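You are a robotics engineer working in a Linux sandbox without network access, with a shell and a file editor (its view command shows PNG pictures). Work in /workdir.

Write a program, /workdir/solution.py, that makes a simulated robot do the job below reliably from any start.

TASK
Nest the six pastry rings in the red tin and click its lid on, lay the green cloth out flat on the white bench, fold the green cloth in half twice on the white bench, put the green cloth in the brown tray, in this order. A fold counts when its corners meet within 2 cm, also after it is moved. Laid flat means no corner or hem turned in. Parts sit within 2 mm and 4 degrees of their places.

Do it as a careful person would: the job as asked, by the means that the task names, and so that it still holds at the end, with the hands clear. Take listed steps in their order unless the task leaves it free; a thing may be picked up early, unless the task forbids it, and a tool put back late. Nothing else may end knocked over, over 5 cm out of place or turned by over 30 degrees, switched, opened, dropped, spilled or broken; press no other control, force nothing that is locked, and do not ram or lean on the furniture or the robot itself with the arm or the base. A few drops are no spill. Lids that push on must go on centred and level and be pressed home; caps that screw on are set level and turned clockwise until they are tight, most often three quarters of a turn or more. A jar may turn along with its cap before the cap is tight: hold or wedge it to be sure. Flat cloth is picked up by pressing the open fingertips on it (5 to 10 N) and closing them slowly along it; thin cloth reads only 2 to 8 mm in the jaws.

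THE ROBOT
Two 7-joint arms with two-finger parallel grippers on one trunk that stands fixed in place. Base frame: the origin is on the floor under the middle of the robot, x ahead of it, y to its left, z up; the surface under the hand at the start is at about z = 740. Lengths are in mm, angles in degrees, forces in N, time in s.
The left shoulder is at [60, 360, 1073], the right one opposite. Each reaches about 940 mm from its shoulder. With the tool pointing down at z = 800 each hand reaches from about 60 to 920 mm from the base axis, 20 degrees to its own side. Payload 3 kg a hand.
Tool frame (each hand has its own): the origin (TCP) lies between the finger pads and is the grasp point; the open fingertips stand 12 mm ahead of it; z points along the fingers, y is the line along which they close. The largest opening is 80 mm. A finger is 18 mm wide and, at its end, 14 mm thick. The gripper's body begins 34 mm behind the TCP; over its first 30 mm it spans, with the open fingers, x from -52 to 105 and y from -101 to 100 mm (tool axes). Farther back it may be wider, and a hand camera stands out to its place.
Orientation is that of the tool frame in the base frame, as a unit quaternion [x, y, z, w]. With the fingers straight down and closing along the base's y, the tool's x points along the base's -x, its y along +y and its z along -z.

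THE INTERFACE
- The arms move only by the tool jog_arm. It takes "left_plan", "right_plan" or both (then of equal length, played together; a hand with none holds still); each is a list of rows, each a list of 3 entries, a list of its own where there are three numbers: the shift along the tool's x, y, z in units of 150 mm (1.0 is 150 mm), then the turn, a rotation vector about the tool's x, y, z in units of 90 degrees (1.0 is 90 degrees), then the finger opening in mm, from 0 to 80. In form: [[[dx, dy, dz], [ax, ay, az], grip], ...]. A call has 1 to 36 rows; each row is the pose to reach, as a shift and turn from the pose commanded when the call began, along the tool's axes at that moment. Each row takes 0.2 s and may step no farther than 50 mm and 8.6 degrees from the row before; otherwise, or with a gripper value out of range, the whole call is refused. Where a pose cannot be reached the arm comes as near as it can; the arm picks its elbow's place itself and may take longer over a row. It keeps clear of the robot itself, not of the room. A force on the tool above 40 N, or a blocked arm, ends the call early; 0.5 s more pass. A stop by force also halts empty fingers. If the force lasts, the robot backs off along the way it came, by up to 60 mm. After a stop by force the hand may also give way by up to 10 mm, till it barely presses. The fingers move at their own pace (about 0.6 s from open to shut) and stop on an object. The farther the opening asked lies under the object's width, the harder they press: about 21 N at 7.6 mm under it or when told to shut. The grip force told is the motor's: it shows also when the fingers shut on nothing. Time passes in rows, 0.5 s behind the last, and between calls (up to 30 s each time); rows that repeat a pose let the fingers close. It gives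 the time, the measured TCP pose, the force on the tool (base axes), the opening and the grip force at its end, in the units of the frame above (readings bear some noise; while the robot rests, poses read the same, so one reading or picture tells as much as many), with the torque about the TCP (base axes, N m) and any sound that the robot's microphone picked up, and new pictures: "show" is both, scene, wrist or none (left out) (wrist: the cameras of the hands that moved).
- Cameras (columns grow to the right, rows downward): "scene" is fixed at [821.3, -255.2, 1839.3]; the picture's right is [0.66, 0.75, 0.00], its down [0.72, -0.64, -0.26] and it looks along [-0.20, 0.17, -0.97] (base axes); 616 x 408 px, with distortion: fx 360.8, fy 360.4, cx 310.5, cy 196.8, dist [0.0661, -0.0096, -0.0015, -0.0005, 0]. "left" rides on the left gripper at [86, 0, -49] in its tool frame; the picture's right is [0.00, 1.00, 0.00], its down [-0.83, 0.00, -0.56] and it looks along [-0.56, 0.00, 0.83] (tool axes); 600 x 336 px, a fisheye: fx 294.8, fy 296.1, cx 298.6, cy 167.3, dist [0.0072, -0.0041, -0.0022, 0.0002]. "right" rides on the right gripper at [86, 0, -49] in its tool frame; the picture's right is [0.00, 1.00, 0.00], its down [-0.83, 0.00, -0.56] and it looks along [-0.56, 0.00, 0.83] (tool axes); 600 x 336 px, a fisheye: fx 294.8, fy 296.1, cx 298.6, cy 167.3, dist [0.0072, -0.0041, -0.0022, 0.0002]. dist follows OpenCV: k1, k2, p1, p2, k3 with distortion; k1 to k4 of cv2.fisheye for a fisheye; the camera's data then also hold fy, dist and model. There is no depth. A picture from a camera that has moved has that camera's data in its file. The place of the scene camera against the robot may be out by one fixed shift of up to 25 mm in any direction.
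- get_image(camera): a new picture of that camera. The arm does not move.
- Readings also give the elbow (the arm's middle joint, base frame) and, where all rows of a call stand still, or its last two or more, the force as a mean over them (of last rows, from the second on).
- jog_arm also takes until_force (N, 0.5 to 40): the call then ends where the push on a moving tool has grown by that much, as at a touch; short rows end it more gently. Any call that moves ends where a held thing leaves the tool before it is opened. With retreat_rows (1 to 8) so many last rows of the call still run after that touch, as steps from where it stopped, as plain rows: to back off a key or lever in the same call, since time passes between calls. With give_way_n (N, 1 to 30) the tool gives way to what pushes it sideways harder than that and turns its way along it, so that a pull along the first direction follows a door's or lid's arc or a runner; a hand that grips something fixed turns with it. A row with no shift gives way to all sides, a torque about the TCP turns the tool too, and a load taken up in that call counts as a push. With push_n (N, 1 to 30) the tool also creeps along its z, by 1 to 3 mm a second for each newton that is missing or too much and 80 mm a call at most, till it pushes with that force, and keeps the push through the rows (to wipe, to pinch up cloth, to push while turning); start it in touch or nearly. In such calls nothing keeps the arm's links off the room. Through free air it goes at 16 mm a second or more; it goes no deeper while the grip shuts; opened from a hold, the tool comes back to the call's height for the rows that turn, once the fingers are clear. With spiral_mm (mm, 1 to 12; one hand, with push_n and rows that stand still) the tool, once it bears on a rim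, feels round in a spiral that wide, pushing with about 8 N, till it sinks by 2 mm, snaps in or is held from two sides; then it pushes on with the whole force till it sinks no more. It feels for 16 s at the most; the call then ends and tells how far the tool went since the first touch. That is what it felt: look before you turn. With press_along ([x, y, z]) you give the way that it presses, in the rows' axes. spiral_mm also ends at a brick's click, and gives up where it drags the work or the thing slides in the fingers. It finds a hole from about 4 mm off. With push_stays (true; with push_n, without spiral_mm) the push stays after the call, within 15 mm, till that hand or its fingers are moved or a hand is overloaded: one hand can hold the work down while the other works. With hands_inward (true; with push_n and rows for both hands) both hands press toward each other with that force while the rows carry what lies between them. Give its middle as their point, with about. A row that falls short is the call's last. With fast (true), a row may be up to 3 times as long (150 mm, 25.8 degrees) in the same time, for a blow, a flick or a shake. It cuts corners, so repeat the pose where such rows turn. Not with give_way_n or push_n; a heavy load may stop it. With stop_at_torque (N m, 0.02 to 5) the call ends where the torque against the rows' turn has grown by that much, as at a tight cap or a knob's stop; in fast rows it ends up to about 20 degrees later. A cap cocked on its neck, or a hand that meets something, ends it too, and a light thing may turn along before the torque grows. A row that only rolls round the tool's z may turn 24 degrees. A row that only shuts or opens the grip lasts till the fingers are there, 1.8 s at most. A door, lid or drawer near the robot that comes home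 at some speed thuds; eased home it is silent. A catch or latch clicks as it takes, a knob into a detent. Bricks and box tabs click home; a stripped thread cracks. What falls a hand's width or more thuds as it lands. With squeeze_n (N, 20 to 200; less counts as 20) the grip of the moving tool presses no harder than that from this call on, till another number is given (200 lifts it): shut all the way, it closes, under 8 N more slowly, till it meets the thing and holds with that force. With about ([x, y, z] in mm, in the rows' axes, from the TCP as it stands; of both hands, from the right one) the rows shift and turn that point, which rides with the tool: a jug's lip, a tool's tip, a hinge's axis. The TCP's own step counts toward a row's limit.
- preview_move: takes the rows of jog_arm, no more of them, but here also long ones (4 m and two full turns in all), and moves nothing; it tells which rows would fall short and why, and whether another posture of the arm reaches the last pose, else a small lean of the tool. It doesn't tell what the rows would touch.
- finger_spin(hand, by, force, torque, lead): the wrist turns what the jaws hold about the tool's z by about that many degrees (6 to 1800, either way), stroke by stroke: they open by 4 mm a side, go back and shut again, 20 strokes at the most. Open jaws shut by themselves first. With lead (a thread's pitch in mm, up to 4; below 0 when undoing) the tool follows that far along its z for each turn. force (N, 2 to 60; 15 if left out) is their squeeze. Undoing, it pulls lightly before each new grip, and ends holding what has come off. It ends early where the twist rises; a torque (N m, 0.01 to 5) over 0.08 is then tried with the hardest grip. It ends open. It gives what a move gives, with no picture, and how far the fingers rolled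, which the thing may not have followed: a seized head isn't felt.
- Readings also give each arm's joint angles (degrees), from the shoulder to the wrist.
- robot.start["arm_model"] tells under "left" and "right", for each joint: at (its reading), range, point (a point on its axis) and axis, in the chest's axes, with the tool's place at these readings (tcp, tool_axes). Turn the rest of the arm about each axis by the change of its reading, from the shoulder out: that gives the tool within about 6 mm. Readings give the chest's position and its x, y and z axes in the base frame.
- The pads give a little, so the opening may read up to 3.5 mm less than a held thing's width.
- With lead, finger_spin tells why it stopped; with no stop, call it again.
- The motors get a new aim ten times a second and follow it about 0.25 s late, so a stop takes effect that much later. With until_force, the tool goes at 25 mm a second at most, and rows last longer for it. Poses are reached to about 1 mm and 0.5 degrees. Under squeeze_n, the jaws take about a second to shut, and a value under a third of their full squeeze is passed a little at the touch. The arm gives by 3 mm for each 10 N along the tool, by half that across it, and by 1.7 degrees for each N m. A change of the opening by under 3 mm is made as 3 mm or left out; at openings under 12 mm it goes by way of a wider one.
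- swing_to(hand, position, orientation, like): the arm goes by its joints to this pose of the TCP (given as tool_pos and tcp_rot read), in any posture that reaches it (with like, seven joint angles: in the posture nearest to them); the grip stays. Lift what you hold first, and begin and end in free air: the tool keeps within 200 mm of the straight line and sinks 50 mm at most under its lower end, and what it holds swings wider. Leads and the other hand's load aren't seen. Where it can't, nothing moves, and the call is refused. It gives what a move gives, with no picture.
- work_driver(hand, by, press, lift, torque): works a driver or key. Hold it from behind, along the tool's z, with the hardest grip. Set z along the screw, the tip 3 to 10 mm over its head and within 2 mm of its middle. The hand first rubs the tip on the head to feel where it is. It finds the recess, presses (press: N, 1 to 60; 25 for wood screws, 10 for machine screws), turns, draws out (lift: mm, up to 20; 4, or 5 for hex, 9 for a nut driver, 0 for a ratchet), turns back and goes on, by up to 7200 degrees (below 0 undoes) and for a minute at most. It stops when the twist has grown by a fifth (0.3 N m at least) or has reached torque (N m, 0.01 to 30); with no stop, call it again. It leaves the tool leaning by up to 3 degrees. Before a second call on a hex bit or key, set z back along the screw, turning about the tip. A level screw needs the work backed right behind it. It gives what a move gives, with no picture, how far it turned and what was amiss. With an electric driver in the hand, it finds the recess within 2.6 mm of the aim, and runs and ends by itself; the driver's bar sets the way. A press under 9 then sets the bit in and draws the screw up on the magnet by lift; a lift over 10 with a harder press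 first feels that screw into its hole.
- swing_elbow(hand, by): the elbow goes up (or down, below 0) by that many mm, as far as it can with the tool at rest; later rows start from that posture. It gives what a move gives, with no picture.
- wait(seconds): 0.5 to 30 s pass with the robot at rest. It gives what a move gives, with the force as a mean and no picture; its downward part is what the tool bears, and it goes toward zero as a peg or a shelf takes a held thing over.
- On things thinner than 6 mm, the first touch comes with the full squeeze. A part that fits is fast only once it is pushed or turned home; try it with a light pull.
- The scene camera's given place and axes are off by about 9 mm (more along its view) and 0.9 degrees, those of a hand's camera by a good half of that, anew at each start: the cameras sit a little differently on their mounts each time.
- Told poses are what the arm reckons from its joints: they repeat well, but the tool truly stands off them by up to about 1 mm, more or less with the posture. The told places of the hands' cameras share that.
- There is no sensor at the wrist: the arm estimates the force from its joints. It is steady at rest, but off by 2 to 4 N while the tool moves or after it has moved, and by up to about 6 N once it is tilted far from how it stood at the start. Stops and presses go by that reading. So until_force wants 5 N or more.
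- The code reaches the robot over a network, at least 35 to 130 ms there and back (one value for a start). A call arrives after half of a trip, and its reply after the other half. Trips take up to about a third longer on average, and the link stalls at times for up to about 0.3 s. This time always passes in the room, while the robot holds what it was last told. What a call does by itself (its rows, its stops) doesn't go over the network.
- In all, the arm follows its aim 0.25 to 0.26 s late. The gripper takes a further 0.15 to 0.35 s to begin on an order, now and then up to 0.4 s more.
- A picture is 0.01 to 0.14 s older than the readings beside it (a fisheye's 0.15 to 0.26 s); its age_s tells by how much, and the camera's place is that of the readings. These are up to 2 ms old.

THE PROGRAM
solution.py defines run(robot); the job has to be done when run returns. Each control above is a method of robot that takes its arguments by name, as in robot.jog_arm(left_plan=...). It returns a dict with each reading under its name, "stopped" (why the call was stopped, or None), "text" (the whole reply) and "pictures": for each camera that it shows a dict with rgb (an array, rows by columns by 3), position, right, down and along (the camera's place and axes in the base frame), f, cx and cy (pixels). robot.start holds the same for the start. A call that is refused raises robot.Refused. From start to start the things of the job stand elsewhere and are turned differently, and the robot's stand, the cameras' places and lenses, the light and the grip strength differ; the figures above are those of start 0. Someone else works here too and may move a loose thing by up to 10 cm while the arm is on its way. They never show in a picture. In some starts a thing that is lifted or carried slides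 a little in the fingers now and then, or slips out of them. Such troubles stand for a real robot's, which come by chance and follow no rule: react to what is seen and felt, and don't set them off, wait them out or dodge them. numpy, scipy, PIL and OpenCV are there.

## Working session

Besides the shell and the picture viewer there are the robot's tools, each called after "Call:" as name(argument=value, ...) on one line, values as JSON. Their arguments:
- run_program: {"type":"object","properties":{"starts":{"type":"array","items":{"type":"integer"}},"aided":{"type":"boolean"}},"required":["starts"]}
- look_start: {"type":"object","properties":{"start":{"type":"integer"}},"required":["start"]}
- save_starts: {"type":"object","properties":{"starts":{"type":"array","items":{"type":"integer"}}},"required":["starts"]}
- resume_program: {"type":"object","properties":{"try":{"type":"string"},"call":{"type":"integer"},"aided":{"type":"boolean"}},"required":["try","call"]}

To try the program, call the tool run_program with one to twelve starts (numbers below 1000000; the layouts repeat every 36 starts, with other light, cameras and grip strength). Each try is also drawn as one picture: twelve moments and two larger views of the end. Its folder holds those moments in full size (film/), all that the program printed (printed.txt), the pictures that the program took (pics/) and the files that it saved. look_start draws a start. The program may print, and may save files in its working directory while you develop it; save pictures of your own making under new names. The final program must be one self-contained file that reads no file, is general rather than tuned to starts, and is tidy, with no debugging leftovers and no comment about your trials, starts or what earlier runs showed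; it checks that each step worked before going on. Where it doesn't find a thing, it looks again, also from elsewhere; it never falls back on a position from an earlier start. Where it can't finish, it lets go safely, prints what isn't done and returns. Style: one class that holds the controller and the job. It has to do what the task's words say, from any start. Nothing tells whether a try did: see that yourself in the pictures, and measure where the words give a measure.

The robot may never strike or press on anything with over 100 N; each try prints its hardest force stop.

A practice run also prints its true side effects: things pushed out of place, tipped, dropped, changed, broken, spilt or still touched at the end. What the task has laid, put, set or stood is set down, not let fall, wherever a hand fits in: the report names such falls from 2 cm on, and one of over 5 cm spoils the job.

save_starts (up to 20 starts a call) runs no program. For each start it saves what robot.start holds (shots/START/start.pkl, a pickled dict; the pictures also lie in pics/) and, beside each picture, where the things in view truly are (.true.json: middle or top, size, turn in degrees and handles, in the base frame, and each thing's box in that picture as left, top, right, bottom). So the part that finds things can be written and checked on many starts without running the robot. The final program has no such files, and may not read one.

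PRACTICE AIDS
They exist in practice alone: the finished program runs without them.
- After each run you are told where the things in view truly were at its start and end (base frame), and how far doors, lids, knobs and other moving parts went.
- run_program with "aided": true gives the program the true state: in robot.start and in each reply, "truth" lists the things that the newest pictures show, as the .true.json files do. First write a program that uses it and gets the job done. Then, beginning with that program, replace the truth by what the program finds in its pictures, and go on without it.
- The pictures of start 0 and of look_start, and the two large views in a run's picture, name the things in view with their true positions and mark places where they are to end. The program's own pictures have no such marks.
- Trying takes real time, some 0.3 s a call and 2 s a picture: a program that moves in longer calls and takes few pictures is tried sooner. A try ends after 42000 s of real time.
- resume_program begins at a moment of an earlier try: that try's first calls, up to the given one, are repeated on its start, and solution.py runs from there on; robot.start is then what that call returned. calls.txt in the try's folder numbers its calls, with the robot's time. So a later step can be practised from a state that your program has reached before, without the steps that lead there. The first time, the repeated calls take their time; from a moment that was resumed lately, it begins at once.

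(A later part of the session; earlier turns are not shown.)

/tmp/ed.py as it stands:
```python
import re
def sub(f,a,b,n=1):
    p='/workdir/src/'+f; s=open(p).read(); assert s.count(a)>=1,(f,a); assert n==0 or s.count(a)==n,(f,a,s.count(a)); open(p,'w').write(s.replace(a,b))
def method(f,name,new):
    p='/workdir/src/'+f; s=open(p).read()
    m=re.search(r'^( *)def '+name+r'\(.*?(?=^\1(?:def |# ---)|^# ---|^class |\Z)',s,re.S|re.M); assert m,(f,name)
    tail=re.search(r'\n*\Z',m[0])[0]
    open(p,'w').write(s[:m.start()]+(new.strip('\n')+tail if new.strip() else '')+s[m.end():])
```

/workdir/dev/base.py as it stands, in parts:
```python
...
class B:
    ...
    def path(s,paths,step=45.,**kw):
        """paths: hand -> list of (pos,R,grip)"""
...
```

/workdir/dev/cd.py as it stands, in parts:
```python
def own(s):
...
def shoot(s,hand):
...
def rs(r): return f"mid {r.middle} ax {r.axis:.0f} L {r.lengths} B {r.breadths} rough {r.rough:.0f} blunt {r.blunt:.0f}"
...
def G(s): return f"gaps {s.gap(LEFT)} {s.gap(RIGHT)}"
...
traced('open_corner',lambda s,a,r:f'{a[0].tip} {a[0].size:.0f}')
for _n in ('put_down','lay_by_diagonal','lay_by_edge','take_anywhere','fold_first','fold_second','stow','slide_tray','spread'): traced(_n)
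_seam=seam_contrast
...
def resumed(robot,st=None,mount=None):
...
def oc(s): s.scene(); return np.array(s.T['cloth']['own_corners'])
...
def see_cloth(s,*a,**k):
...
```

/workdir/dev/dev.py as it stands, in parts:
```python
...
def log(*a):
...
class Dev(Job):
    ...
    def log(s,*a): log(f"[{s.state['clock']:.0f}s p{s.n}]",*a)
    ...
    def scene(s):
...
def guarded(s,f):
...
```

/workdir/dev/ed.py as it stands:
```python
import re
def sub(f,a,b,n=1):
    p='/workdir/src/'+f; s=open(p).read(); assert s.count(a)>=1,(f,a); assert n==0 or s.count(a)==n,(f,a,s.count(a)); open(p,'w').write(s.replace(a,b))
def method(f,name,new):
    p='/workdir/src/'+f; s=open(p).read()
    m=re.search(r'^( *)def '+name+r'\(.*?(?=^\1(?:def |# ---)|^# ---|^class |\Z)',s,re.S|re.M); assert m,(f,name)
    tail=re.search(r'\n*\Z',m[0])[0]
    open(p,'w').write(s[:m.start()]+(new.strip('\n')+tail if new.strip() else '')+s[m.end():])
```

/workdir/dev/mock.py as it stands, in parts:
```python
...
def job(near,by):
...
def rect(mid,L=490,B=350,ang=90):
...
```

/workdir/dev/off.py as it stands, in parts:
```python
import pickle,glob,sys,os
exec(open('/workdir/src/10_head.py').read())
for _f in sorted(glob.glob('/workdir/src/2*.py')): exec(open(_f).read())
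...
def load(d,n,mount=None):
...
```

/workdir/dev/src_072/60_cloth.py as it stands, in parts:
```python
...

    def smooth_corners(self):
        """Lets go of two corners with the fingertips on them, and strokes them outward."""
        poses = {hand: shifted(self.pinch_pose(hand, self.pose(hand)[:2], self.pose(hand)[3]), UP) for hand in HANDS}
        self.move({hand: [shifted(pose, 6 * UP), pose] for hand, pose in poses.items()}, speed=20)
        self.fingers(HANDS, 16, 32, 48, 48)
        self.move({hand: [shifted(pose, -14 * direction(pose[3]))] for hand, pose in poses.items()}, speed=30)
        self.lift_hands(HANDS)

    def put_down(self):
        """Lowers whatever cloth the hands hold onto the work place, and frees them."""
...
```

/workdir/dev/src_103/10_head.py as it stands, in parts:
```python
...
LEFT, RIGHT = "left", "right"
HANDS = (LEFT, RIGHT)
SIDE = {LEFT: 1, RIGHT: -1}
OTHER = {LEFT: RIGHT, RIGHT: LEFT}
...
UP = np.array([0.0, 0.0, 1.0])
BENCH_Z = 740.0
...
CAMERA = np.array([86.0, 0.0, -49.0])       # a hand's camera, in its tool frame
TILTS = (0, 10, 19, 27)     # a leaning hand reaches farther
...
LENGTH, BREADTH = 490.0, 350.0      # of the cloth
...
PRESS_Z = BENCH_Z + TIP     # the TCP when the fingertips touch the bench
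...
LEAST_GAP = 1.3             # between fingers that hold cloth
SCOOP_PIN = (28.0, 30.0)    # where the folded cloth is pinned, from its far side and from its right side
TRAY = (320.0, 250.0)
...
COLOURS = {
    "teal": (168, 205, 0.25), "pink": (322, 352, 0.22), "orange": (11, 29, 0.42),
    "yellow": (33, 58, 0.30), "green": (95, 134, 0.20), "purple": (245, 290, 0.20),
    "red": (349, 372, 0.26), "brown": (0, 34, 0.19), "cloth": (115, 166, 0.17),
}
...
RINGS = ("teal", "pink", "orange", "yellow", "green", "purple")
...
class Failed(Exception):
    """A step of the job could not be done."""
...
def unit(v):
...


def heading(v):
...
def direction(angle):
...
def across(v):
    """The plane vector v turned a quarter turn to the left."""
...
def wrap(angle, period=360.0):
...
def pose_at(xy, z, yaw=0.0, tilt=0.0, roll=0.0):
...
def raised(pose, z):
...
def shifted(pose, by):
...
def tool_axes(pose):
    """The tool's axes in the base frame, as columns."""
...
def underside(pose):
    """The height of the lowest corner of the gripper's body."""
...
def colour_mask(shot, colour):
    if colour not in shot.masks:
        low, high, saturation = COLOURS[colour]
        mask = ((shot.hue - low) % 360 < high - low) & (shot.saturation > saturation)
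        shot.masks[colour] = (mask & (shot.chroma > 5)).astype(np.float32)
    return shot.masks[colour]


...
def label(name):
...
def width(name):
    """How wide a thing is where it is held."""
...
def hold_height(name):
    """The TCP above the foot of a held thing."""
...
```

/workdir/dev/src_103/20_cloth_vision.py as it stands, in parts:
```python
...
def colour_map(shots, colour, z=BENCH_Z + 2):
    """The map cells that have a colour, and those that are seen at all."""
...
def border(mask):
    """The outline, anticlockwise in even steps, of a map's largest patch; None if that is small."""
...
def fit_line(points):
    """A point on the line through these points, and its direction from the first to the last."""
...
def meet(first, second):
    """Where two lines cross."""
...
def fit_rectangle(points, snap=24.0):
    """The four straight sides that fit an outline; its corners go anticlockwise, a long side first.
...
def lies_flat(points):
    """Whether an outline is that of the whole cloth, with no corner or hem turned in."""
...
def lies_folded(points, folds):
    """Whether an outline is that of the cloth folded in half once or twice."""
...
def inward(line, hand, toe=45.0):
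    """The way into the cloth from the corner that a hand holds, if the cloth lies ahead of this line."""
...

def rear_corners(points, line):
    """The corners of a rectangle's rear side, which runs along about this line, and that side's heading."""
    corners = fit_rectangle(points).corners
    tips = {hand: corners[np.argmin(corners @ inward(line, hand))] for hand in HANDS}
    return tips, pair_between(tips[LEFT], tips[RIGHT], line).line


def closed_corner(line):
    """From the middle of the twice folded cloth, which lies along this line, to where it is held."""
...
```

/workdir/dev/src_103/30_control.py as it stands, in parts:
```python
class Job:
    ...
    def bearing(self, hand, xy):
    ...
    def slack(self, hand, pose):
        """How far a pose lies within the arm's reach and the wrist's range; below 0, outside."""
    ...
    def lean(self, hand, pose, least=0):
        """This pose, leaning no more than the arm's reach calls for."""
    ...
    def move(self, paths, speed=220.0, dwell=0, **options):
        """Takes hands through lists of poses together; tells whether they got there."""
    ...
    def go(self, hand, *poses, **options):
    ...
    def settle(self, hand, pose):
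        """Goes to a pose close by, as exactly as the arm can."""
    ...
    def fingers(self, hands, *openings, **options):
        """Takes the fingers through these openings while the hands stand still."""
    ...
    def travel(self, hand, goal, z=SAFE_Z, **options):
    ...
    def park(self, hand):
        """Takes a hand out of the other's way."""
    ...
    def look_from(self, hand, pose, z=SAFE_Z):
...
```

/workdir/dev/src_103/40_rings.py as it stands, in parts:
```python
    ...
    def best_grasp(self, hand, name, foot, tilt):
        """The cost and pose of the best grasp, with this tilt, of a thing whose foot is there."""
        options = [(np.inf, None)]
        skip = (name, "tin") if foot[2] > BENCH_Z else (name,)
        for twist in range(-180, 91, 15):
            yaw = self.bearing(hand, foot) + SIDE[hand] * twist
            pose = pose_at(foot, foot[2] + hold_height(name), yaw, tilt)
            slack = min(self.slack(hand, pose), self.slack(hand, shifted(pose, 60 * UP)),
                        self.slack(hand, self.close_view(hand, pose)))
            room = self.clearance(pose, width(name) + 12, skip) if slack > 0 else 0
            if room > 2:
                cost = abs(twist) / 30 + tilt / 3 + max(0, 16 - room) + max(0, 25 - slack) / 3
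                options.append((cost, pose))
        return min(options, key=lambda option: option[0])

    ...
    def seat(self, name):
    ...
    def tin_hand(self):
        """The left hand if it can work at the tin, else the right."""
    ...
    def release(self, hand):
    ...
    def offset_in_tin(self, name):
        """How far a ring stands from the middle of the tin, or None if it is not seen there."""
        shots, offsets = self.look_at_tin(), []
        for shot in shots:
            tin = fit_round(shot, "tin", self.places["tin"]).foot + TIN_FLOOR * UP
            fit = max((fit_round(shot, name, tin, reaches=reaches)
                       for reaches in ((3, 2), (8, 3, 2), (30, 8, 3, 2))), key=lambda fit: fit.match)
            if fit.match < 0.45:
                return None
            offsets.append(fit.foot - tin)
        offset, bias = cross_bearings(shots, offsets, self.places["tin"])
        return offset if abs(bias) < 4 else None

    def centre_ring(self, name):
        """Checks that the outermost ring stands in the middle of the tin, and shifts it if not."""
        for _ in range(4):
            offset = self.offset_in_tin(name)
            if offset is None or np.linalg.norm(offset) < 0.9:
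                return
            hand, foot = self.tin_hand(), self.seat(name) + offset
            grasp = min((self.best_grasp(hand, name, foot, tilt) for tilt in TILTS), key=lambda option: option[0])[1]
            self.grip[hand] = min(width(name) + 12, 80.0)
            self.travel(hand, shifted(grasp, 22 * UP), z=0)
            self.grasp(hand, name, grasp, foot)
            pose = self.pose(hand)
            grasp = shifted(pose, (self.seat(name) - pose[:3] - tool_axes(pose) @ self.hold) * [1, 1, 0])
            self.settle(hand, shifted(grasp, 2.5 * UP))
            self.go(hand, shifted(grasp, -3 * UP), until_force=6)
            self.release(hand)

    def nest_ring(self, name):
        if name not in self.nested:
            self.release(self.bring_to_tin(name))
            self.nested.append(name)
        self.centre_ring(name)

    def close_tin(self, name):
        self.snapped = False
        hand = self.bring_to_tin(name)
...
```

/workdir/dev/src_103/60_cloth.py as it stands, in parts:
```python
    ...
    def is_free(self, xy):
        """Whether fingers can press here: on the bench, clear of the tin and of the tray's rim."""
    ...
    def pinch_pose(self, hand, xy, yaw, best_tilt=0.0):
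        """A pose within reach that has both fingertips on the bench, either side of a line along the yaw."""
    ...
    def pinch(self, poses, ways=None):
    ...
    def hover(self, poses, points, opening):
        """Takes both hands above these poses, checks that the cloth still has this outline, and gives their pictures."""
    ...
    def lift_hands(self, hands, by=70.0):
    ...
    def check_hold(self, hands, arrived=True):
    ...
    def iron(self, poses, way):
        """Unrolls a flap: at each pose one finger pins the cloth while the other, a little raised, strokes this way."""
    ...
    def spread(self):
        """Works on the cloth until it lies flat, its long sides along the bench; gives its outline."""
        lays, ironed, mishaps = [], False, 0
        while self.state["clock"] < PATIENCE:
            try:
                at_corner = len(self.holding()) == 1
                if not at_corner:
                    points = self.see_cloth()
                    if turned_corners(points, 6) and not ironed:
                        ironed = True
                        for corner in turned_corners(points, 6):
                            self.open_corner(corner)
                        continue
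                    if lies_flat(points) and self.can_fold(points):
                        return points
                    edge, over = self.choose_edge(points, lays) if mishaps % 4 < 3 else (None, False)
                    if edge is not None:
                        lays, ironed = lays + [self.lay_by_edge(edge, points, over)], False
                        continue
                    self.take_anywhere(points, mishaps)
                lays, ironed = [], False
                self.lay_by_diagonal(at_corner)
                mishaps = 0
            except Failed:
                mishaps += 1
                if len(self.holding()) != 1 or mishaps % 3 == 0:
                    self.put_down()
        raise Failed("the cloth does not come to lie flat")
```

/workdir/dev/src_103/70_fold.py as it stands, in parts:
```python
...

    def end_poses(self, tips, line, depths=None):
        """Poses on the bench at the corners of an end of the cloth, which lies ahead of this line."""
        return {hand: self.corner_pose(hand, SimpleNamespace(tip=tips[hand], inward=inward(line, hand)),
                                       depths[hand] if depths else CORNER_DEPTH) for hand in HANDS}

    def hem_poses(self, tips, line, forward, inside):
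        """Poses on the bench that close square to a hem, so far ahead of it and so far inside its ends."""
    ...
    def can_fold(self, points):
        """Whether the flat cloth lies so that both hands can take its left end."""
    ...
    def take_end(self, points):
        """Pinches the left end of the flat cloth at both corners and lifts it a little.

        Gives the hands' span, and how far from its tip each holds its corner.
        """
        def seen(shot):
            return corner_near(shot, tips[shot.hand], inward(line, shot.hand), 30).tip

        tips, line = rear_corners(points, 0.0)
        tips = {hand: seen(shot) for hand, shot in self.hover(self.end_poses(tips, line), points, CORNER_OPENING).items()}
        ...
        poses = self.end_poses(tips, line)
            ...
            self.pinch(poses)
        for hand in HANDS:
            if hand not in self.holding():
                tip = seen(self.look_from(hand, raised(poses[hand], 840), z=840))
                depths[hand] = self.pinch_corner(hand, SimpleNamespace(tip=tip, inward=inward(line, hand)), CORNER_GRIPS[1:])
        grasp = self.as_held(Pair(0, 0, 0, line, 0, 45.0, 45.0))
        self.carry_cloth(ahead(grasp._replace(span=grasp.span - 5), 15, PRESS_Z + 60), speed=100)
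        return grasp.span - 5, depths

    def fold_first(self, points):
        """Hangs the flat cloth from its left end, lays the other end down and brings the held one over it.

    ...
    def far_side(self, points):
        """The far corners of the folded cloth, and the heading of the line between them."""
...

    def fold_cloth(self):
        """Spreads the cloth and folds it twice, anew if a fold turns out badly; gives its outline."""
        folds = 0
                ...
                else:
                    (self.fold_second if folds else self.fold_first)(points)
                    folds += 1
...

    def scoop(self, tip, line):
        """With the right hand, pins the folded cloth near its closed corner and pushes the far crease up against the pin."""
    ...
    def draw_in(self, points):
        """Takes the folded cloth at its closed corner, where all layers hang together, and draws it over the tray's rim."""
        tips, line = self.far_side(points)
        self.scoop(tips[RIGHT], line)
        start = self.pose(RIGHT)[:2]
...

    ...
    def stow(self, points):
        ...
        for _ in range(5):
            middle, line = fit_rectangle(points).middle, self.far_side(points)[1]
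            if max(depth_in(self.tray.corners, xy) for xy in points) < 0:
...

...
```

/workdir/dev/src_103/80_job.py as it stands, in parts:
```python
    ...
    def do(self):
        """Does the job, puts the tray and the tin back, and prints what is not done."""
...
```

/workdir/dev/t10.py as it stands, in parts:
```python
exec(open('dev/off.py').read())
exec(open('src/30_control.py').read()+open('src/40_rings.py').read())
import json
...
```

```bash
cd /workdir && cat > /tmp/e1.py <<'EOF'
exec(open('/workdir/dev/ed.py').read())
sub('10_head.py','"green": (95, 134, 0.20), "purple": (245, 290, 0.20)','"green": (90, 142, 0.17), "purple": (238, 300, 0.17)')
sub('10_head.py','''        low, high, saturation = COLOURS[colour]
''','''        low, high, saturation = COLOURS[colour]
        if colour in RINGS and shot.eye[2] > BENCH_Z + 200:     # from afar, thin walls look paler
            saturation *= 0.6
''')
sub('40_rings.py','pose = pose_at(foot, foot[2] + hold_height(name), yaw, tilt)','pose = pose_at(foot, foot[2] + hold_height(name) + (tilt / 10 if name in RINGS else 0), yaw, tilt)')
sub('40_rings.py','''            if fit.match < 0.45:
                return None
            offsets.append(fit.foot - tin)
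''','''            if fit.match >= 0.45:
                offsets.append(fit.foot - tin)
        if len(offsets) < 2:
            return np.zeros(3) if offsets else None
''')
method('40_rings.py','centre_ring','''
    def centre_ring(self, name):
        """Shifts the outermost ring to the middle of the tin if need be; tells whether it is seen in the tin."""
        for _ in range(4):
            offset = self.offset_in_tin(name)
            if offset is None or np.linalg.norm(offset) < 0.9:
                break
            hand, foot = self.tin_hand(), self.seat(name) + offset
            grasp = min((self.best_grasp(hand, name, foot, tilt) for tilt in TILTS), key=lambda option: option[0])[1]
            self.grip[hand] = min(width(name) + 12, 80.0)
            self.travel(hand, shifted(grasp, 22 * UP), z=0)
            self.grasp(hand, name, shifted(grasp, UP), foot)
            pose = self.pose(hand)
            grasp = shifted(pose, (self.seat(name) - pose[:3] - tool_axes(pose) @ self.hold) * [1, 1, 0])
            self.settle(hand, shifted(grasp, 2.5 * UP))
            self.go(hand, shifted(grasp, -3 * UP), until_force=6)
            self.release(hand)
        return offset is not None
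''')
sub('40_rings.py','''            self.nested.append(name)
        self.centre_ring(name)
''','''            self.nested.append(name)
        if not self.centre_ring(name):
            self.nested.remove(name)
            raise Failed(f"the {label(name)} is not seen in the tin")
''')
EOF
python3 /tmp/e1.py; cat dev/off.py; grep -h "corner p" runs/103_start52/log.txt | tail -12; ls runs | tail -15
```

```text
import pickle,glob,sys,os
exec(open('/workdir/src/10_head.py').read())
for _f in sorted(glob.glob('/workdir/src/2*.py')): exec(open(_f).read())
sys.path.insert(0,'/workdir')
from mont import mont
np.set_printoptions(precision=2, suppress=True, linewidth=200)
def tname(n): return n.replace(' pastry ring','').replace('red tin lid','lid').replace('red tin','tin').replace('green cloth','cloth')
def load(d,n,mount=None):
    f=glob.glob(f'/workdir/runs/{d}/p{int(n):03d}_*.pkl')[0]
    p,t,m=pickle.load(open(f,'rb'))
    s=make_shot(p,m['hand'],m['pose'],m['gap'],m['tint'],m['mount'] if mount is None else mount)
    s.rgb=p['rgb']; s.T={tname(x['name']):x for x in t or []}; s.meta=m
    return s
def big(s,k=3): return cv2.resize(cv2.cvtColor(s.rgb,cv2.COLOR_RGB2BGR),None,fx=k,fy=k,interpolation=cv2.INTER_CUBIC)
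def dots(im,px,c,k=3,r=2):
    for p in np.reshape(px,(-1,2)): cv2.circle(im,tuple(int(round(v)) for v in (p+.5)*k-.5),r,c,-1)
   corner p63 left [789.3 247.9] moved [-3.6 -7.8] true-seen [ 4.7 -0.9] z752 a92
   corner p64 right [442.7 271.4] moved [5.4 0.4] true-seen [0.3 0.6] z741 a85
   corner p65 left [787.1 255.3] moved [-2.2  7.3] true-seen [ 2.9 -0.3] z750 a79
   corner p66 right [438.5 182.9] moved [23.5 -7.1] true-seen [ 3.5 -2.9] z753 a88
   corner p67 left [784.5 195.8] moved [-4.  12.8] true-seen [ 2.5 -2.8] z747 a87
   corner p68 right [447.9 176.9] moved [ 9.4 -6. ] true-seen [-6.9  3.1] z753 a98
   corner p73 left [787.8 213.8] moved [-0.2 -3.3] true-seen [ 3.2 -1.8] z746 a91
   corner p74 right [804.9 -32.3] moved [ 3.3 -9.7] true-seen [-13.9 244.3] z746 a89
   corner p76 left [427.8 177.8] moved [-6.8 -9.3] true-seen [7.2 4.2] z750 a97
   corner p78 left [429.  179.4] moved [1.2 1.6] true-seen [6.  3.6] z750 a99
   corner p93 right [612.9 -62.8] moved [-2.4 -3.6] true-seen [-177.9  234.8] z741 a90
100_start9
101_start0
102_start0
103_start3
103_start36
103_start38
103_start43
103_start44
103_start45
103_start49
103_start52
103_start55
103_start57
103_start65
103_start68
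```

```bash
cd /workdir && cat > /tmp/h1.py <<'EOF'
exec(open('/workdir/dev/off.py').read())
import re
def hem_crossing(points, tip, ways):
    index = np.argmin(np.linalg.norm(points - tip, axis=1))
    sides = [np.take(points, index + way * np.arange(12, 33), axis=0, mode="wrap") for way in (1, -1)]
    out = tip.copy()
    for side in sides:
        along = max(ways, key=lambda w: abs(w @ unit(side[-1]-side[0])))
        out += across(along) * np.median((side - tip) @ across(along))
    return out, meet(*[fit_line(s) for s in sides])
for d in sorted(glob.glob('/workdir/runs/103_start*')):
    L=open(d+'/log.txt').read().split('\n')
    for i,l in enumerate(L):
        if '  ends' in l and 'gaps' in l:
            m=re.search(r'corner p(\d+) left \[\s*([-\d.]+)\s+([-\d.]+)\s*\]',L[i-1])
            if not m: continue
            s=load(os.path.basename(d),m[1]); tip=np.array([float(m[2]),float(m[3])])
            pts=border(colour_map([s],'cloth',BENCH_Z+3)[0]); o=np.array(s.T['cloth']['own_corners']); o=o[np.argsort(np.linalg.norm(o[:,:2]-tip,axis=1))][:2]
            a,b=hem_crossing(pts,tip,[direction(0),direction(90)])
            print(d[-7:],m[1],f"h{s.pose[2]-752:.0f}",'hem-tip',(a-tip).round(),(b-tip).round(),'true-tip',[(q-np.r_[tip,740]).round().tolist() for q in o])
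EOF
python3 /tmp/h1.py
```

```text
_start3 68 h38 hem-tip [0. 5.] [ 1. -1.] true-tip [[-2.0, -2.0, 1.0], [3.0, 2.0, 8.0]]
_start3 70 h24 hem-tip [-1.  3.] [2. 0.] true-tip [[-1.0, -3.0, 1.0], [4.0, 2.0, 8.0]]
start38 80 h38 hem-tip [4. 3.] [ 3. -1.] true-tip [[-2.0, -2.0, 4.0], [-5.0, -5.0, -1.0]]
start38 82 h24 hem-tip [7. 1.] [ 6. -3.] true-tip [[-1.0, -4.0, 4.0], [-4.0, -8.0, -2.0]]
start44 86 h40 hem-tip [-6.  0.] [ 2. -1.] true-tip [[-1.0, 3.0, 2.0], [6.0, -2.0, 11.0]]
start44 88 h24 hem-tip [-8. -0.] [ 1. -0.] true-tip [[-2.0, 3.0, 2.0], [4.0, -3.0, 12.0]]
start49 116 h39 hem-tip [-3. -3.] [20. -2.] true-tip [[-3.0, -3.0, 4.0], [12.0, -52.0, 2.0]]
start49 118 h24 hem-tip [-3. -4.] [18. -2.] true-tip [[-4.0, -5.0, 4.0], [11.0, -54.0, 2.0]]
start52 76 h38 hem-tip [ 8. 12.] [1. 6.] true-tip [[7.0, 4.0, 10.0], [16.0, 4.0, 7.0]]
start52 78 h24 hem-tip [ 6. 12.] [5. 7.] true-tip [[6.0, 4.0, 10.0], [15.0, 3.0, 8.0]]
start65 76 h40 hem-tip [-4. -2.] [-0. -2.] true-tip [[-4.0, 0.0, 1.0], [21.0, -21.0, 23.0]]
start65 78 h24 hem-tip [-4. -3.] [ 8. -1.] true-tip [[-2.0, -0.0, 1.0], [22.0, -22.0, 24.0]]
start68 82 h38 hem-tip [0. 4.] [-2.  0.] true-tip [[-0.0, 2.0, 3.0], [-8.0, -3.0, 1.0]]
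start68 84 h24 hem-tip [3. 5.] [-2.  2.] true-tip [[1.0, 3.0, 3.0], [-4.0, -0.0, 1.0]]
```

```bash
cd /workdir && cat > /tmp/e2.py <<'EOF'
exec(open('/workdir/dev/ed.py').read())
p='/workdir/src/70_fold.py'; s=open(p).read()
a=s.index('    def end_poses'); b=s.index('    def fold_cloth')
new='''    def hem_poses(self, fold, tips, forward, inside=18.0):
        """Poses on the bench that close square to a hem, so far on from its corners and so far inside them."""
        return {hand: pose_at(tips[hand] + forward * fold.onward + inside * inward(fold.line, hand, 90),
                              PRESS_Z, fold.line - 90 - SIDE[hand] * 90, fold.tilts[hand]) for hand in HANDS}

    def plan_fold(self, points, number):
        """The corners that are taken for a fold, and those onto which they go; None if out of reach.

        The first fold goes to the left.  Its hem is drawn nearer as the cloth is lifted, and its upper
        layer is set a little toward the robot, as that will take the shorter way round the second fold.
        """
        line, way = (90.0, -1) if number else (180.0, 1)
        taken, base = (side_corners(points, line, side) for side in (way, -way))
        onward = unit(sum(base[hand] - taken[hand] for hand in HANDS))
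        line += wrap(heading(way * onward) + 90 - line)
        drawn = 0 if number else max(0, (base[LEFT][1] + base[RIGHT][1]) / 2 - HEM_Y)
        fold = SimpleNamespace(
            number=number, line=line, way=way, onward=onward, taken=taken, tilts=dict.fromkeys(HANDS, 0),
            base={hand: base[hand] - drawn * onward for hand in HANDS}, aside=(0 if number else 8) * direction(line))
        reached = set()
        for tilt in (-8, 0, 8, 16, 24, 30):
            fold.tilts.update({hand: tilt for hand in HANDS if hand not in reached})
            poses = [self.hem_poses(fold, taken, RIDGE), self.hem_poses(fold, fold.base, -40)]
            reached = {hand for hand in HANDS if min(
                self.slack(hand, raised(pose[hand], z)) for pose in poses for z in (PRESS_Z, 840)) > 8}
        free = all(self.is_free(pose[:2]) for pose in poses[0].values())
        return fold if free and len(reached) == 2 else None

    def seen_corners(self, fold, shots, tips, way, reach):
        """Where pictures show the rear (1) or front (-1) corners; those on the first crease stand higher."""
        found = {}
        for hand, shot in shots.items():
            with suppress(Failed):
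                found[hand] = corner_near(shot, tips[hand], inward(fold.line, hand, 90 - 45 * way), reach,
                                          BENCH_Z + (8 if fold.number and hand == RIGHT else 3)).tip
        if not found:
            raise Failed("the corners of the cloth are not where they should be")
        shift = np.mean([found[hand] - tips[hand] for hand in found], axis=0)
        return {hand: found.get(hand, tips[hand] + shift) for hand in HANDS}

    def fold_over(self, points, number):
        """Pinches up a ridge along one hem, turns that half over like a page, and irons the hem open."""
        fold = self.plan_fold(points, number)
        if fold is None:
            raise Failed("the cloth is out of reach")
        shots = self.hover(self.hem_poses(fold, fold.taken, RIDGE), points, RIDGE_OPENING)
        taken = self.seen_corners(fold, shots, fold.taken, fold.way, 25)
        self.pinch(self.hem_poses(fold, taken, RIDGE), dict.fromkeys(HANDS, fold.onward))
        base, held = fold.base, (self.pose(LEFT) - self.pose(RIGHT))[:2]
        for steps, reach in PAGE_TURNS[number]:
            ends = self.hem_poses(fold, base, -FLAP, 16)
            excess = max(0.0, np.linalg.norm((ends[LEFT] - ends[RIGHT])[:2]) - np.linalg.norm(held) - 4)
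            self.check_hold(HANDS, self.move({hand: [shifted(end, np.r_[
                fold.aside - short * fold.onward + excess / 2 * inward(fold.line, hand, 90), height])
                for short, height in steps] for hand, end in ends.items()}, speed=80, dwell=3))
            if reach:
                shots = {hand: self.shoot(hand) for hand in HANDS[:2 - number]}
                base = self.seen_corners(fold, shots, base, -fold.way, reach)
        self.fingers(HANDS, 15, 30, 40, 40)
        self.lift_hands(HANDS, 50)
        for inside in (130, 85):
            self.iron(self.hem_poses(fold, base, -inside, 26), fold.onward)
        self.cloth = sum(base.values()) / 2 - (BREADTH if number else LENGTH) / 4 * fold.onward

'''
s=s[:a]+new+s[b:]
s=s.replace("(self.fold_second if folds else self.fold_first)(points)","self.fold_over(points, folds)")
s=s.replace("""        tips, line = self.far_side(points)
        self.scoop(tips[RIGHT], line)""","""        self.scoop(*far_right_corner(points))""")
s=s.replace("self.far_side(points)[1]","far_right_corner(points)[1]")
open(p,'w').write(s)
sub('60_cloth.py','if lies_flat(points) and self.can_fold(points):','if lies_flat(points) and self.plan_fold(points, 0):')
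method('20_cloth_vision.py','rear_corners','''
def side_corners(points, line, side):
    """The corners of a rectangle's rear (1) or front (-1) side, which runs along about this line."""
    corners = fit_rectangle(points).corners
    return {hand: corners[np.argmin(corners @ inward(line, hand, 90 - 45 * side))] for hand in HANDS}


def far_right_corner(points):
    """The corner at which the twice folded cloth is closed, and the heading of its far side."""
    tips = side_corners(points, 90.0, -1)
    return tips[RIGHT], heading(tips[LEFT] - tips[RIGHT])
''')
method('20_cloth_vision.py','pair_between','')
sub('10_head.py','''SCOOP_PIN = ''','''RIDGE, RIDGE_OPENING = 48.0, 64.0   # a ridge for a fold is pinched up so far from the hem, with this opening
FLAP = 78.0                 # from that ridge's foot to the hem
HEM_Y = 90.0                # where the open end of the halved cloth is to lie
# For each fold its stages: how far short of their end and how high the hands go, then how widely they look.
PAGE_TURNS = (((((187, 235), (165, 150)), 80), (((100, 122), (38, 62)), 45), (((6, 24),), 45), (((0, 20),), 0)),
              ((((163, 34), (96, 72), (38, 44)), 45), (((6, 24),), 45), (((0, 20),), 0)))
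SCOOP_PIN = ''')
EOF
python3 /tmp/e2.py
sed -i "s/'fold_first','fold_second',/'fold_over',/" dev/cd.py
cat > /tmp/m4.py <<'EOF'
exec(open('/workdir/dev/mock.py').read())
corner_near=lambda shot,xy,way,reach,z=0: SimpleNamespace(tip=np.array(xy,float))
def rep(s,name,f):
    t=s.state['clock']; s.robot.bad=[]
    try: r=f()
    except Failed as e: name+=' FAILED '+str(e); r=None
    print('  ',name,f"{s.state['clock']-t:.0f}s",len(s.robot.bad),min(s.robot.bad) if s.robot.bad else '')
    for h in HANDS: s.grip[h]=80.; s.park(h)
    return r
for near,by in ((220,-110),(270,40),(370,-10),(470,-10)):
  for dx,ang in ((0,90),(20,84),(20,96)):
    s=job(near,by); pts=rect(s.work+[dx,0],ang=ang); f=s.plan_fold(pts,0); print(near,by,dx,ang,f and f.tilts)
    rep(s,'fold1',lambda:s.fold_over(pts,0))
    x=s.work[0]+dx; y=HEM_Y-118; p=rect(np.array([x,y]),352,232,ang-90); rep(s,f'fold2 {s.plan_fold(p,1).tilts}',lambda:s.fold_over(p,1))
    p=rect(np.array([x-176+85,y]),232,170,ang); rep(s,f'draw {lies_folded(p,2)}',lambda:(setattr(s.tray,'middle',p.mean(axis=0)+3.4*closed_corner(ang)),setattr(s.tray,'axis',float(ang)),s.draw_in(p)))
EOF
./build.sh dev/cd.py && python3 /tmp/m4.py; grep -n "pair_between\|rear_corners\|LAYER\|INSET\|smooth_corners" src/*.py
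```

```text
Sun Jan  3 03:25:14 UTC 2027
220 -110 0 90 {'left': -8, 'right': 16}
   fold1 59s 0 
   fold2 {'left': -8, 'right': -8} 51s 0 
   draw True 21s 0 
220 -110 20 84 {'left': -8, 'right': 24}
   fold1 58s 0 
   fold2 {'left': -8, 'right': -8} 51s 0 
   draw True 21s 0 
220 -110 20 96 None
   fold1 FAILED the cloth is out of reach 0s 0 
   fold2 {'left': -8, 'right': -8} 52s 0 
   draw True 21s 0 
270 40 0 90 {'left': -8, 'right': 16}
   fold1 59s 0 
   fold2 {'left': -8, 'right': -8} 51s 0 
   draw True 21s 0 
270 40 20 84 {'left': -8, 'right': 16}
   fold1 58s 0 
   fold2 {'left': -8, 'right': -8} 51s 0 
   draw True 21s 0 
270 40 20 96 {'left': -8, 'right': 24}
   fold1 59s 0 
   fold2 {'left': -8, 'right': -8} 52s 0 
   draw True 21s 0 
370 -10 0 90 {'left': -8, 'right': 16}
   fold1 59s 0 
   fold2 {'left': -8, 'right': -8} 51s 0 
   draw True 21s 0 
370 -10 20 84 {'left': -8, 'right': 16}
   fold1 58s 0 
   fold2 {'left': -8, 'right': -8} 51s 0 
   draw True 21s 0 
370 -10 20 96 {'left': -8, 'right': 24}
   fold1 59s 0 
   fold2 {'left': -8, 'right': -8} 52s 0 
   draw True 21s 0 
470 -10 0 90 None
   fold1 FAILED the cloth is out of reach 0s 0 
   fold2 {'left': -8, 'right': -8} 52s 0 
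   draw True 21s 0 
470 -10 20 84 None
   fold1 FAILED the cloth is out of reach 0s 0 
src/10_head.py:42:INSET = CORNER_DEPTH / np.sqrt(2)       # how far a pinch at a corner is from its hems
src/10_head.py:44:LAYER = 2.0                 # the height that a layer of cloth adds
src/60_cloth.py:192:    def smooth_corners(self, under=0.0, stroke=14.0):
src/60_cloth.py:285:                    return self.smooth_corners()
src/60_cloth.py:293:        x = self.work[0] + way * (BREADTH / 2 - (55 if over else INSET))
src/60_cloth.py:353:            self.smooth_corners()Traceback (most recent call last):
  File "/tmp/m4.py", line 14, in <module>
    x=s.work[0]+dx; y=HEM_Y-118; p=rect(np.array([x,y]),352,232,ang-90); rep(s,f'fold2 {s.plan_fold(p,1).tilts}',lambda:s.fold_over(p,1))
                                                                                        ^^^^^^^^^^^^^^^^^^^^^^
AttributeError: 'NoneType' object has no attribute 'tilts'
```

```bash
cd /workdir && cat > /tmp/m5.py <<'EOF'
exec(open('/workdir/dev/mock.py').read())
s=job(470,-10)
for x in (757,777,817,837):
  for y in (-197,-50,12,45):
    print(x,y,[[round(s.slack(RIGHT,pose_at((x,y),z,180,t))) for z in (752,840)] for t in (0,8,16,24,30,36)])
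print([round(underside(pose_at((0,0),755,180,t))) for t in (0,8,16,24,30,36)])
EOF
python3 /tmp/m5.py
```

```text
757 -197 [[50, 50], [50, 50], [50, 50], [50, 50], [50, 50], [50, 50]]
757 -50 [[28, 37], [51, 62], [70, 72], [72, 72], [72, 72], [72, 72]]
757 12 [[1, 10], [23, 34], [42, 55], [58, 74], [67, 80], [74, 80]]
757 45 [[-15, -6], [7, 17], [26, 38], [41, 56], [50, 68], [57, 77]]
777 -197 [[50, 50], [50, 50], [50, 50], [50, 50], [50, 50], [50, 50]]
777 -50 [[10, 19], [33, 44], [53, 66], [68, 71], [71, 71], [71, 71]]
777 12 [[-16, -8], [6, 16], [25, 38], [41, 56], [50, 68], [57, 77]]
777 45 [[-32, -24], [-10, 0], [9, 21], [25, 40], [34, 51], [41, 60]]
817 -197 [[16, 25], [41, 48], [48, 48], [48, 48], [48, 48], [48, 48]]
817 -50 [[-27, -18], [-3, 7], [17, 30], [33, 49], [43, 61], [50, 69]]
817 12 [[-52, -44], [-29, -19], [-9, 3], [7, 22], [16, 33], [24, 43]]
817 45 [[-67, -59], [-44, -35], [-25, -13], [-9, 6], [1, 17], [8, 27]]
837 -197 [[-3, 6], [22, 32], [43, 48], [48, 48], [48, 48], [48, 48]]
837 -50 [[-45, -37], [-21, -11], [-1, 11], [15, 31], [25, 43], [32, 52]]
837 12 [[-70, -62], [-47, -37], [-27, -15], [-10, 4], [-1, 16], [7, 26]]
837 45 [[-84, -76], [-62, -52], [-42, -30], [-26, -12], [-16, 0], [-9, 10]]
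[789, 781, 773, 765, 758, 752]
```

```bash
cd /workdir && cat > /tmp/e3.py <<'EOF'
exec(open('/workdir/dev/ed.py').read())
sub('70_fold.py',"drawn = 0 if number else max(0, (base[LEFT][1] + base[RIGHT][1]) / 2 - HEM_Y)","drawn = 0 if number else max(0, base[RIGHT][1] - HEM_Y + 0.8 * max(0, base[RIGHT][0] - 775))")
sub('70_fold.py',"for z in (PRESS_Z, 840)) > 8}","for z in (PRESS_Z, 840)) > 5}")
sub('10_head.py',"(((187, 235), (165, 150)), 80)","(((175, 246), (165, 150)), 80)")
sub('10_head.py',"LAYER = 2.0                 # the height that a layer of cloth adds\n","")
method('60_cloth.py','smooth_corners','''
    def smooth_corners(self):
        """Lets go of two corners and strokes them outward."""
        poses = {hand: shifted(self.pinch_pose(hand, self.pose(hand)[:2], self.pose(hand)[3]), UP) for hand in HANDS}
        self.move({hand: [shifted(pose, 6 * UP), pose] for hand, pose in poses.items()}, speed=20)
        self.fingers(HANDS, 16, 32, 48, 48)
        self.move({hand: [shifted(pose, -14 * direction(pose[3]))] for hand, pose in poses.items()}, speed=30)
        self.lift_hands(HANDS)
''')
EOF
python3 /tmp/e3.py; sed -i 's/y=HEM_Y-118/y=HEM_Y-118-.8*max(0,x-600)/' /tmp/m4.py; ./build.sh dev/cd.py && python3 /tmp/m4.py | tail -12; cat dev/y0.py | head -40; cat dev/queue.txt; for s in 3 36 38 43 44 49 52 57 65 68; do echo $s $(grep -m1 "MARK flat" runs/103_start$s/log.txt | cut -c1-130); done
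```

```text
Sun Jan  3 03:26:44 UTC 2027
   fold2 {'left': -8, 'right': -8} 51s 0 
   draw True 21s 0 
370 -10 20 84 {'left': -8, 'right': 16}
   fold1 59s 0 
   fold2 {'left': -8, 'right': -8} 51s 0 
   draw True 21s 0 
370 -10 20 96 {'left': -8, 'right': 16}
   fold1 59s 0 
   fold2 {'left': -8, 'right': -8} 52s 0 
   draw True 21s 0 
470 -10 0 90 {'left': -8, 'right': 24}
   fold1 59s 0 
def at_point(xyz,yaw,tilt,local=(0,0,8.)):
    p=pose_at(xyz,xyz[2],yaw,tilt); p[:3]-=tool_axes(p)@np.array(local); return p
def corners4(s):
    o=oc(s); k=lambda d:int(np.argmax(o[:,:2]@np.array(d)))
    return o,dict(FL=k([1,1]),FR=k([1,-1]),NL=k([-1,1]),NR=k([-1,-1]))
def say(s,*a): s.log(*a); print(*a)
def dv(s,pairs):
    o=oc(s); return ' '.join(str(np.round(o[a]-o[b]).astype(int).tolist()).replace(' ','')+f"z{o[b][2]:.0f}" for a,b in pairs)
def peek(s,hand,tip,yaw,d=95,z=815,tilt=0):
    s.grip[hand]=80.; m=s.bearing(hand,tip)-SIDE[hand]*45; yaw=m+wrap(yaw-m)
    p=pose_at(tip,z,yaw,tilt); p[:2]-=(tool_axes(p)@CAMERA)[:2]+d*direction(yaw)
    return s.look_from(hand,p,z=z+15).n
def plough(s,tips,ways,h,start=80,end=-15,opening=8.,speed=50):
    def P(hand,d,z): 
        m=s.bearing(hand,tips[hand])-SIDE[hand]*45
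        return pose_at(tips[hand]+d*ways[hand],z,m+wrap(heading(ways[hand])-m))
    for hand in tips: s.grip[hand]=opening; s.travel(hand,P(hand,start,820),z=830)
    s.move({x:[P(x,start,PRESS_Z+h)] for x in tips},speed=100,dwell=1)
    s.move({x:[P(x,end,PRESS_Z+h)] for x in tips},speed=speed,dwell=1)
    s.lift_hands(list(tips))
def stand_up(s,hand,tip,d,pre,fin,h,depth=34.,opening=46.,carry=0.):
    m=s.bearing(hand,tip)-SIDE[hand]*45; yaw=m+wrap(heading(d)-m); g=tip+depth*d
    p0=at_point(np.r_[g-(9*d if pre else 0)*.5,BENCH_Z],yaw,pre,(9 if pre else 0,0,12))
    s.grip[hand]=opening; s.travel(hand,raised(p0,830),z=840); s.pinch({hand:p0})
    here=s.pose(hand); A=tool_axes(here); e=here[:3]+A@[9,0,12]; e[2]=BENCH_Z+3
    path=[at_point(e,yaw,0,(9,0,12))]; e=e+np.r_[18*d,0]
    path+=[at_point(e+np.r_[carry*d,h]*k*k,yaw,fin*k,(-9,0,12)) for k in (.33,.66,1)]
    ok=s.go(hand,*path,speed=60,dwell=1); g=s.gap(hand); o=oc(s); held=o[np.argmin(np.linalg.norm(o[:,:2]-tip,axis=1))]
    s.fingers([hand],16,30,30); here=s.pose(hand)
    s.go(hand,shifted(here,-45*tool_axes(here)[:,2]),pose_at(here[:2]+45*d,850,yaw),speed=100)
    o=oc(s); now=o[np.argmin(np.linalg.norm(o[:,:2]-tip,axis=1))]
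    f=lambda q:[round((q[:2]-tip)@d),round((q[:2]-tip)@across(d)),round(q[2]-BENCH_Z)]
    say(s,hand,ok,g,'held',f(held),'now',f(now))
3 [512s p56] MARK flat own [[453,292,741],[799,246,741],[765,-230,741],[415,-196,752]] nn 352 all 608 open 0.97 top 755
36 [646s p64] MARK flat own [[468,270,750],[819,270,741],[822,-216,744],[473,-208,745]] nn 351 all 601 open 0.97 top 750
38 [584s p67] MARK flat own [[791,-272,747],[452,-234,739],[477,250,745],[828,212,749]] nn 353 all 609 open 0.94 top 756
43 [782s p75] MARK flat own [[808,230,742],[460,224,757],[446,-258,748],[798,-246,741]] nn 352 all 608 open 0.97 top 757
44 [825s p72] MARK flat own [[681,255,744],[330,229,750],[343,-254,747],[683,-227,764]] nn 352 all 611 open 0.97 top 764
49 [700s p72] MARK flat own [[391,245,750],[738,232,748],[739,-259,743],[392,-237,752]] nn 348 all 613 open 0.97 top 753
52 [546s p62] MARK flat own [[787,-237,741],[437,-217,741],[443,272,741],[794,247,752]] nn 352 all 614 open 0.97 top 752
57 [834s p79] MARK flat own [[777,259,745],[425,249,747],[418,-225,748],[769,-226,741]] nn 352 all 603 open 0.96 top 752
65 [601s p62] MARK flat own [[738,317,745],[387,310,743],[387,-175,749],[738,-169,744]] nn 351 all 604 open 0.97 top 751
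68 [655s p70] MARK flat own [[434,251,741],[780,233,751],[784,-247,746],[432,-241,741]] nn 352 all 609 open 0.98 top 753Traceback (most recent call last):
  File "/tmp/m4.py", line 14, in <module>
    x=s.work[0]+dx; y=HEM_Y-118-.8*max(0,x-600); p=rect(np.array([x,y]),352,232,ang-90); rep(s,f'fold2 {s.plan_fold(p,1).tilts}',lambda:s.fold_over(p,1))
                                                                                                        ^^^^^^^^^^^^^^^^^^^^^^
AttributeError: 'NoneType' object has no attribute 'tilts'
```

```bash
cd /workdir && cat > /tmp/m5.py <<'EOF'
exec(open('/workdir/dev/mock.py').read())
s=job(470,-10)
for x in (727,787,807):
  for y in (72,50,24):
    print(x,y,[[round(s.slack(LEFT,pose_at((x,y),z,-90,t))) for z in (752,840)] for t in (0,-8,-16,-24)],'R',[[round(s.slack(RIGHT,pose_at((x,y-200),z,90,t))) for z in (752,840)] for t in (0,-8,-16)])
EOF
python3 /tmp/m5.py
```

```text
727 72 [[64, 73], [73, 84], [81, 93], [86, 100]] R [[84, 93], [91, 102], [97, 109]]
727 50 [[55, 64], [65, 75], [73, 85], [79, 93]] R [[90, 100], [97, 108], [102, 114]]
727 24 [[44, 53], [54, 65], [63, 75], [70, 84]] R [[98, 108], [104, 115], [108, 120]]
787 72 [[9, 18], [18, 27], [25, 36], [30, 43]] R [[28, 37], [35, 45], [40, 51]]
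787 50 [[1, 9], [10, 20], [18, 29], [24, 36]] R [[34, 43], [40, 50], [45, 56]]
787 24 [[-10, -1], [1, 10], [9, 20], [15, 28]] R [[41, 50], [46, 56], [50, 61]]
807 72 [[-9, -1], [-1, 9], [6, 17], [11, 23]] R [[9, 18], [16, 25], [21, 32]]
807 50 [[-18, -9], [-8, 1], [-1, 10], [5, 17]] R [[15, 24], [21, 31], [26, 36]]
807 24 [[-28, -19], [-18, -8], [-9, 1], [-3, 9]] R [[21, 30], [27, 37], [31, 41]]
```

```bash
cd /workdir && cat > /tmp/e3.py <<'EOF'
exec(open('/workdir/dev/ed.py').read())
p='/workdir/src/70_fold.py'; s=open(p).read()
a=s.index('        reached = set()'); b=s.index('    def seen_corners')
s=s[:a]+'''        for hand in HANDS:
            for fold.tilts[hand] in (-8, 0, 8, 16, -16, 24, -24, 30):
                poses = [self.hem_poses(fold, *place)[hand] for place in ((taken, RIDGE), (fold.base, -45))]
                if self.is_free(poses[0][:2]) and min(self.slack(hand, pose) for pose in poses) > 3:
                    break
            else:
                return None
        return fold

'''+s[b:]
open(p,'w').write(s)
EOF
python3 /tmp/e3.py; ./build.sh dev/cd.py && python3 /tmp/m4.py | tail -12
cat > dev/h0.py <<'EOF'
def corner_views(s,tag,hand,tip,yaw0,views):
    s.park(OTHER[hand]); s.grip[hand]=80.; ns=[]
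    for dy,tilt,z,d in views:
        yaw=yaw0+dy; m=s.bearing(hand,tip)-SIDE[hand]*45; yaw=m+wrap(yaw-m)
        p=pose_at(tip,z,yaw,tilt); p[:2]-=(tool_axes(p)@CAMERA)[:2]+d*direction(yaw)
        if s.slack(hand,p)<5: ns.append(0); continue
        ns.append(s.look_from(hand,p,z=808).n)
    s.go(hand,s.lean(hand,raised(s.pose(hand),860)))
    s.log('VIEWS',tag,hand,ns,tip,round(yaw0))
def stack(s):
    o=oc(s); d=np.linalg.norm(o[:,None]-o,axis=2); r=o[np.argsort(o[:,2])]
    k=[[round(q[0]-r[0,0]),round(q[1]-r[0,1]),round(q[2]-BENCH_Z)] for q in o]
    return f"{k} at {r[0,:2].round()} nn {np.sort(d,axis=1)[:,1].max():.0f} all {d.max():.0f} top {s.T['cloth']['top_z']-BENCH_Z:.0f}".replace(', ',',')
def I(v): return str(np.round(v).astype(int).tolist()).replace(' ','')
def named(s):
    """L,T near (base, top of fold 1); l,t far"""
    o=oc(s); k=s.names; top=s.T['cloth']['top_z']-BENCH_Z
    L,T,l,t=(o[k[n]] for n in 'LTlt'); Z=np.array([0,0,BENCH_Z])
    d=np.linalg.norm(o[:,None]-o,axis=2)
    if np.linalg.norm(L-l)>200: return f"L{I(L-Z)} T-L{I(T-L)} l{I(l-Z)} t-l{I(t-l)} nn {max(np.linalg.norm(T-L),np.linalg.norm(t-l)):.0f} top {top:.0f}"
    return f"L{I(L-Z)} T{I(T-L)} t{I(t-L)} l{I(l-L)} all {d.max():.0f} top {top:.0f}"
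def name_corners(s):
    o=oc(s); k=lambda d:int(np.argmax(o[:,:2]@np.array(d)))
    s.names=dict(L=k([-1,1]),T=k([-1,-1]),l=k([1,1]),t=k([1,-1]))
def mark(s,*a):
    s.log('MARK',*a)
    if getattr(s,'loud',0): print(f"[{s.state['clock']:.0f}]",*a)
def after(name,f):
    g=getattr(Dev,name)
    def h(s,*a,**k):
        r=g(s,*a,**k)
        if s.T: f(s,a,r)
        return r
    setattr(Dev,name,h)
_fo=Dev.fold_over
def fold_over(s,points,n):
    if n==0: name_corners(s)
    f=s.plan_fold(points,n); s.log('plan',n,f and (f.tilts,round(f.line)))
    _fo(s,points,n); mark(s,f'fold{n+1}',named(s))
Dev.fold_over=fold_over
after('spread',lambda s,a,r:(s.scene(),mark(s,'flat',own(s))))
after('iron',lambda s,a,r:len(a[0])==2 and s.log('  ironed',named(s)))
after('seen_corners',lambda s,a,r:s.log('  ends',r[LEFT],r[RIGHT],G(s),named(s)))
after('stow',lambda s,a,r:mark(s,'stowed',named(s)))
after('make_room',lambda s,a,r:s.log('MOUNT',[np.round(s.mount[h],2).tolist() for h in HANDS]))
_lf=lies_folded
def lies_folded(p,n):
    r=_lf(p,n); log('   lies_folded',n,r,rs(fit_rectangle(p,snap=0))); return r
def whole(s):
    s.do(); s.scene()
    if s.T: mark(s,'end',stack(s)); print('end',stack(s))
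EOF
cat > dev/h1.py <<'EOF'
def run(robot):
    s=resumed(robot,27); s.loud=1; s.limit=9999
    def f():
        p=s.see_cloth(); s.fold_over(p,0); p=s.see_cloth(); lies_folded(p,1); s.fold_over(p,1); p=s.see_cloth(); lies_folded(p,2)
    guarded(s,f)
EOF
./build.sh dev/cd.py dev/h0.py dev/h1.py
```

```text
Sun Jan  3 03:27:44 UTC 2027
   fold2 {'left': -8, 'right': -8} 51s 0 
   draw True 21s 0 
370 -10 20 96 {'left': -8, 'right': 16}
   fold1 59s 0 
   fold2 {'left': -8, 'right': -8} 52s 0 
   draw True 21s 0 
470 -10 0 90 {'left': -8, 'right': 24}
   fold1 59s 0 
   fold2 {'left': -16, 'right': -8} 52s 0 
   draw True 21s 0 
470 -10 20 84 {'left': -8, 'right': 24}
   fold1 59s 0 
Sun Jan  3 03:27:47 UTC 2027Traceback (most recent call last):
  File "/tmp/m4.py", line 14, in <module>
    x=s.work[0]+dx; y=HEM_Y-118-.8*max(0,x-600); p=rect(np.array([x,y]),352,232,ang-90); rep(s,f'fold2 {s.plan_fold(p,1).tilts}',lambda:s.fold_over(p,1))
                                                                                                        ^^^^^^^^^^^^^^^^^^^^^^
AttributeError: 'NoneType' object has no attribute 'tilts'
```

Call:
resume_program(try="056_start27", call=385, aided=true)

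```text
start 27: the program ran to its end; ended at 869 s after 86 calls; force stops 3, the hardest at 48 N; side effects: none; picture: runs/104_start27/film.png
truly, at the start (base frame, mm): red tin middle [520.0, 266.0, 750.0], turned -20.0 degrees; purple pastry ring middle [623.0, 287.0, 755.0], turned 5.0 degrees; green pastry ring middle [376.0, 263.0, 755.0], turned -68.0 degrees; yellow pastry ring middle [446.0, 399.0, 755.0], turned -130.0 degrees; orange pastry ring middle [666.0, 416.0, 755.0], turned 42.0 degrees; pink pastry ring middle [537.0, 479.0, 755.0], turned 57.0 degrees; teal pastry ring middle [602.0, 146.0, 755.0], turned 48.0 degrees; red tin lid middle [747.0, 204.0, 764.0], turned -171.0 degrees; green cloth middle [585.0, -75.0, 760.0], its own corners [[497.0, 20.0, 741.0], [618.0, -23.0, 741.0], [642.0, -65.0, 760.0], [501.0, -171.0, 742.0]], 22% lying open; white bench top [660.0, -10.0, 740.0], turned -90.0 degrees; shift tray top [520.0, -410.0, 744.0], turned -90.0 degrees; brown tray middle [520.0, -410.0, 755.0], turned -90.0 degrees
truly, at the end (base frame, mm): red tin middle [523.0, 465.0, 750.0], turned -26.0 degrees; red tin lid middle [523.0, 465.0, 774.0], turned -176.0 degrees; green cloth middle [496.0, -25.0, 745.0], its own corners [[423.0, 109.0, 751.0], [417.0, 103.0, 744.0], [426.0, 100.0, 742.0], [595.0, 18.0, 761.0]], 26% lying open; white bench top [660.0, -10.0, 740.0], turned -90.0 degrees; shift tray top [520.0, -410.0, 744.0], turned -90.0 degrees
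[778] fold1 L[404,117,3] T-L[-9,3,2] l[761,98,1] t-l[-13,19,3] nn 23 top 16
[860] fold2 L[426,100,2] T[-9,3,2] t[-3,9,9] l[169,-82,19] all 198 top 31
```

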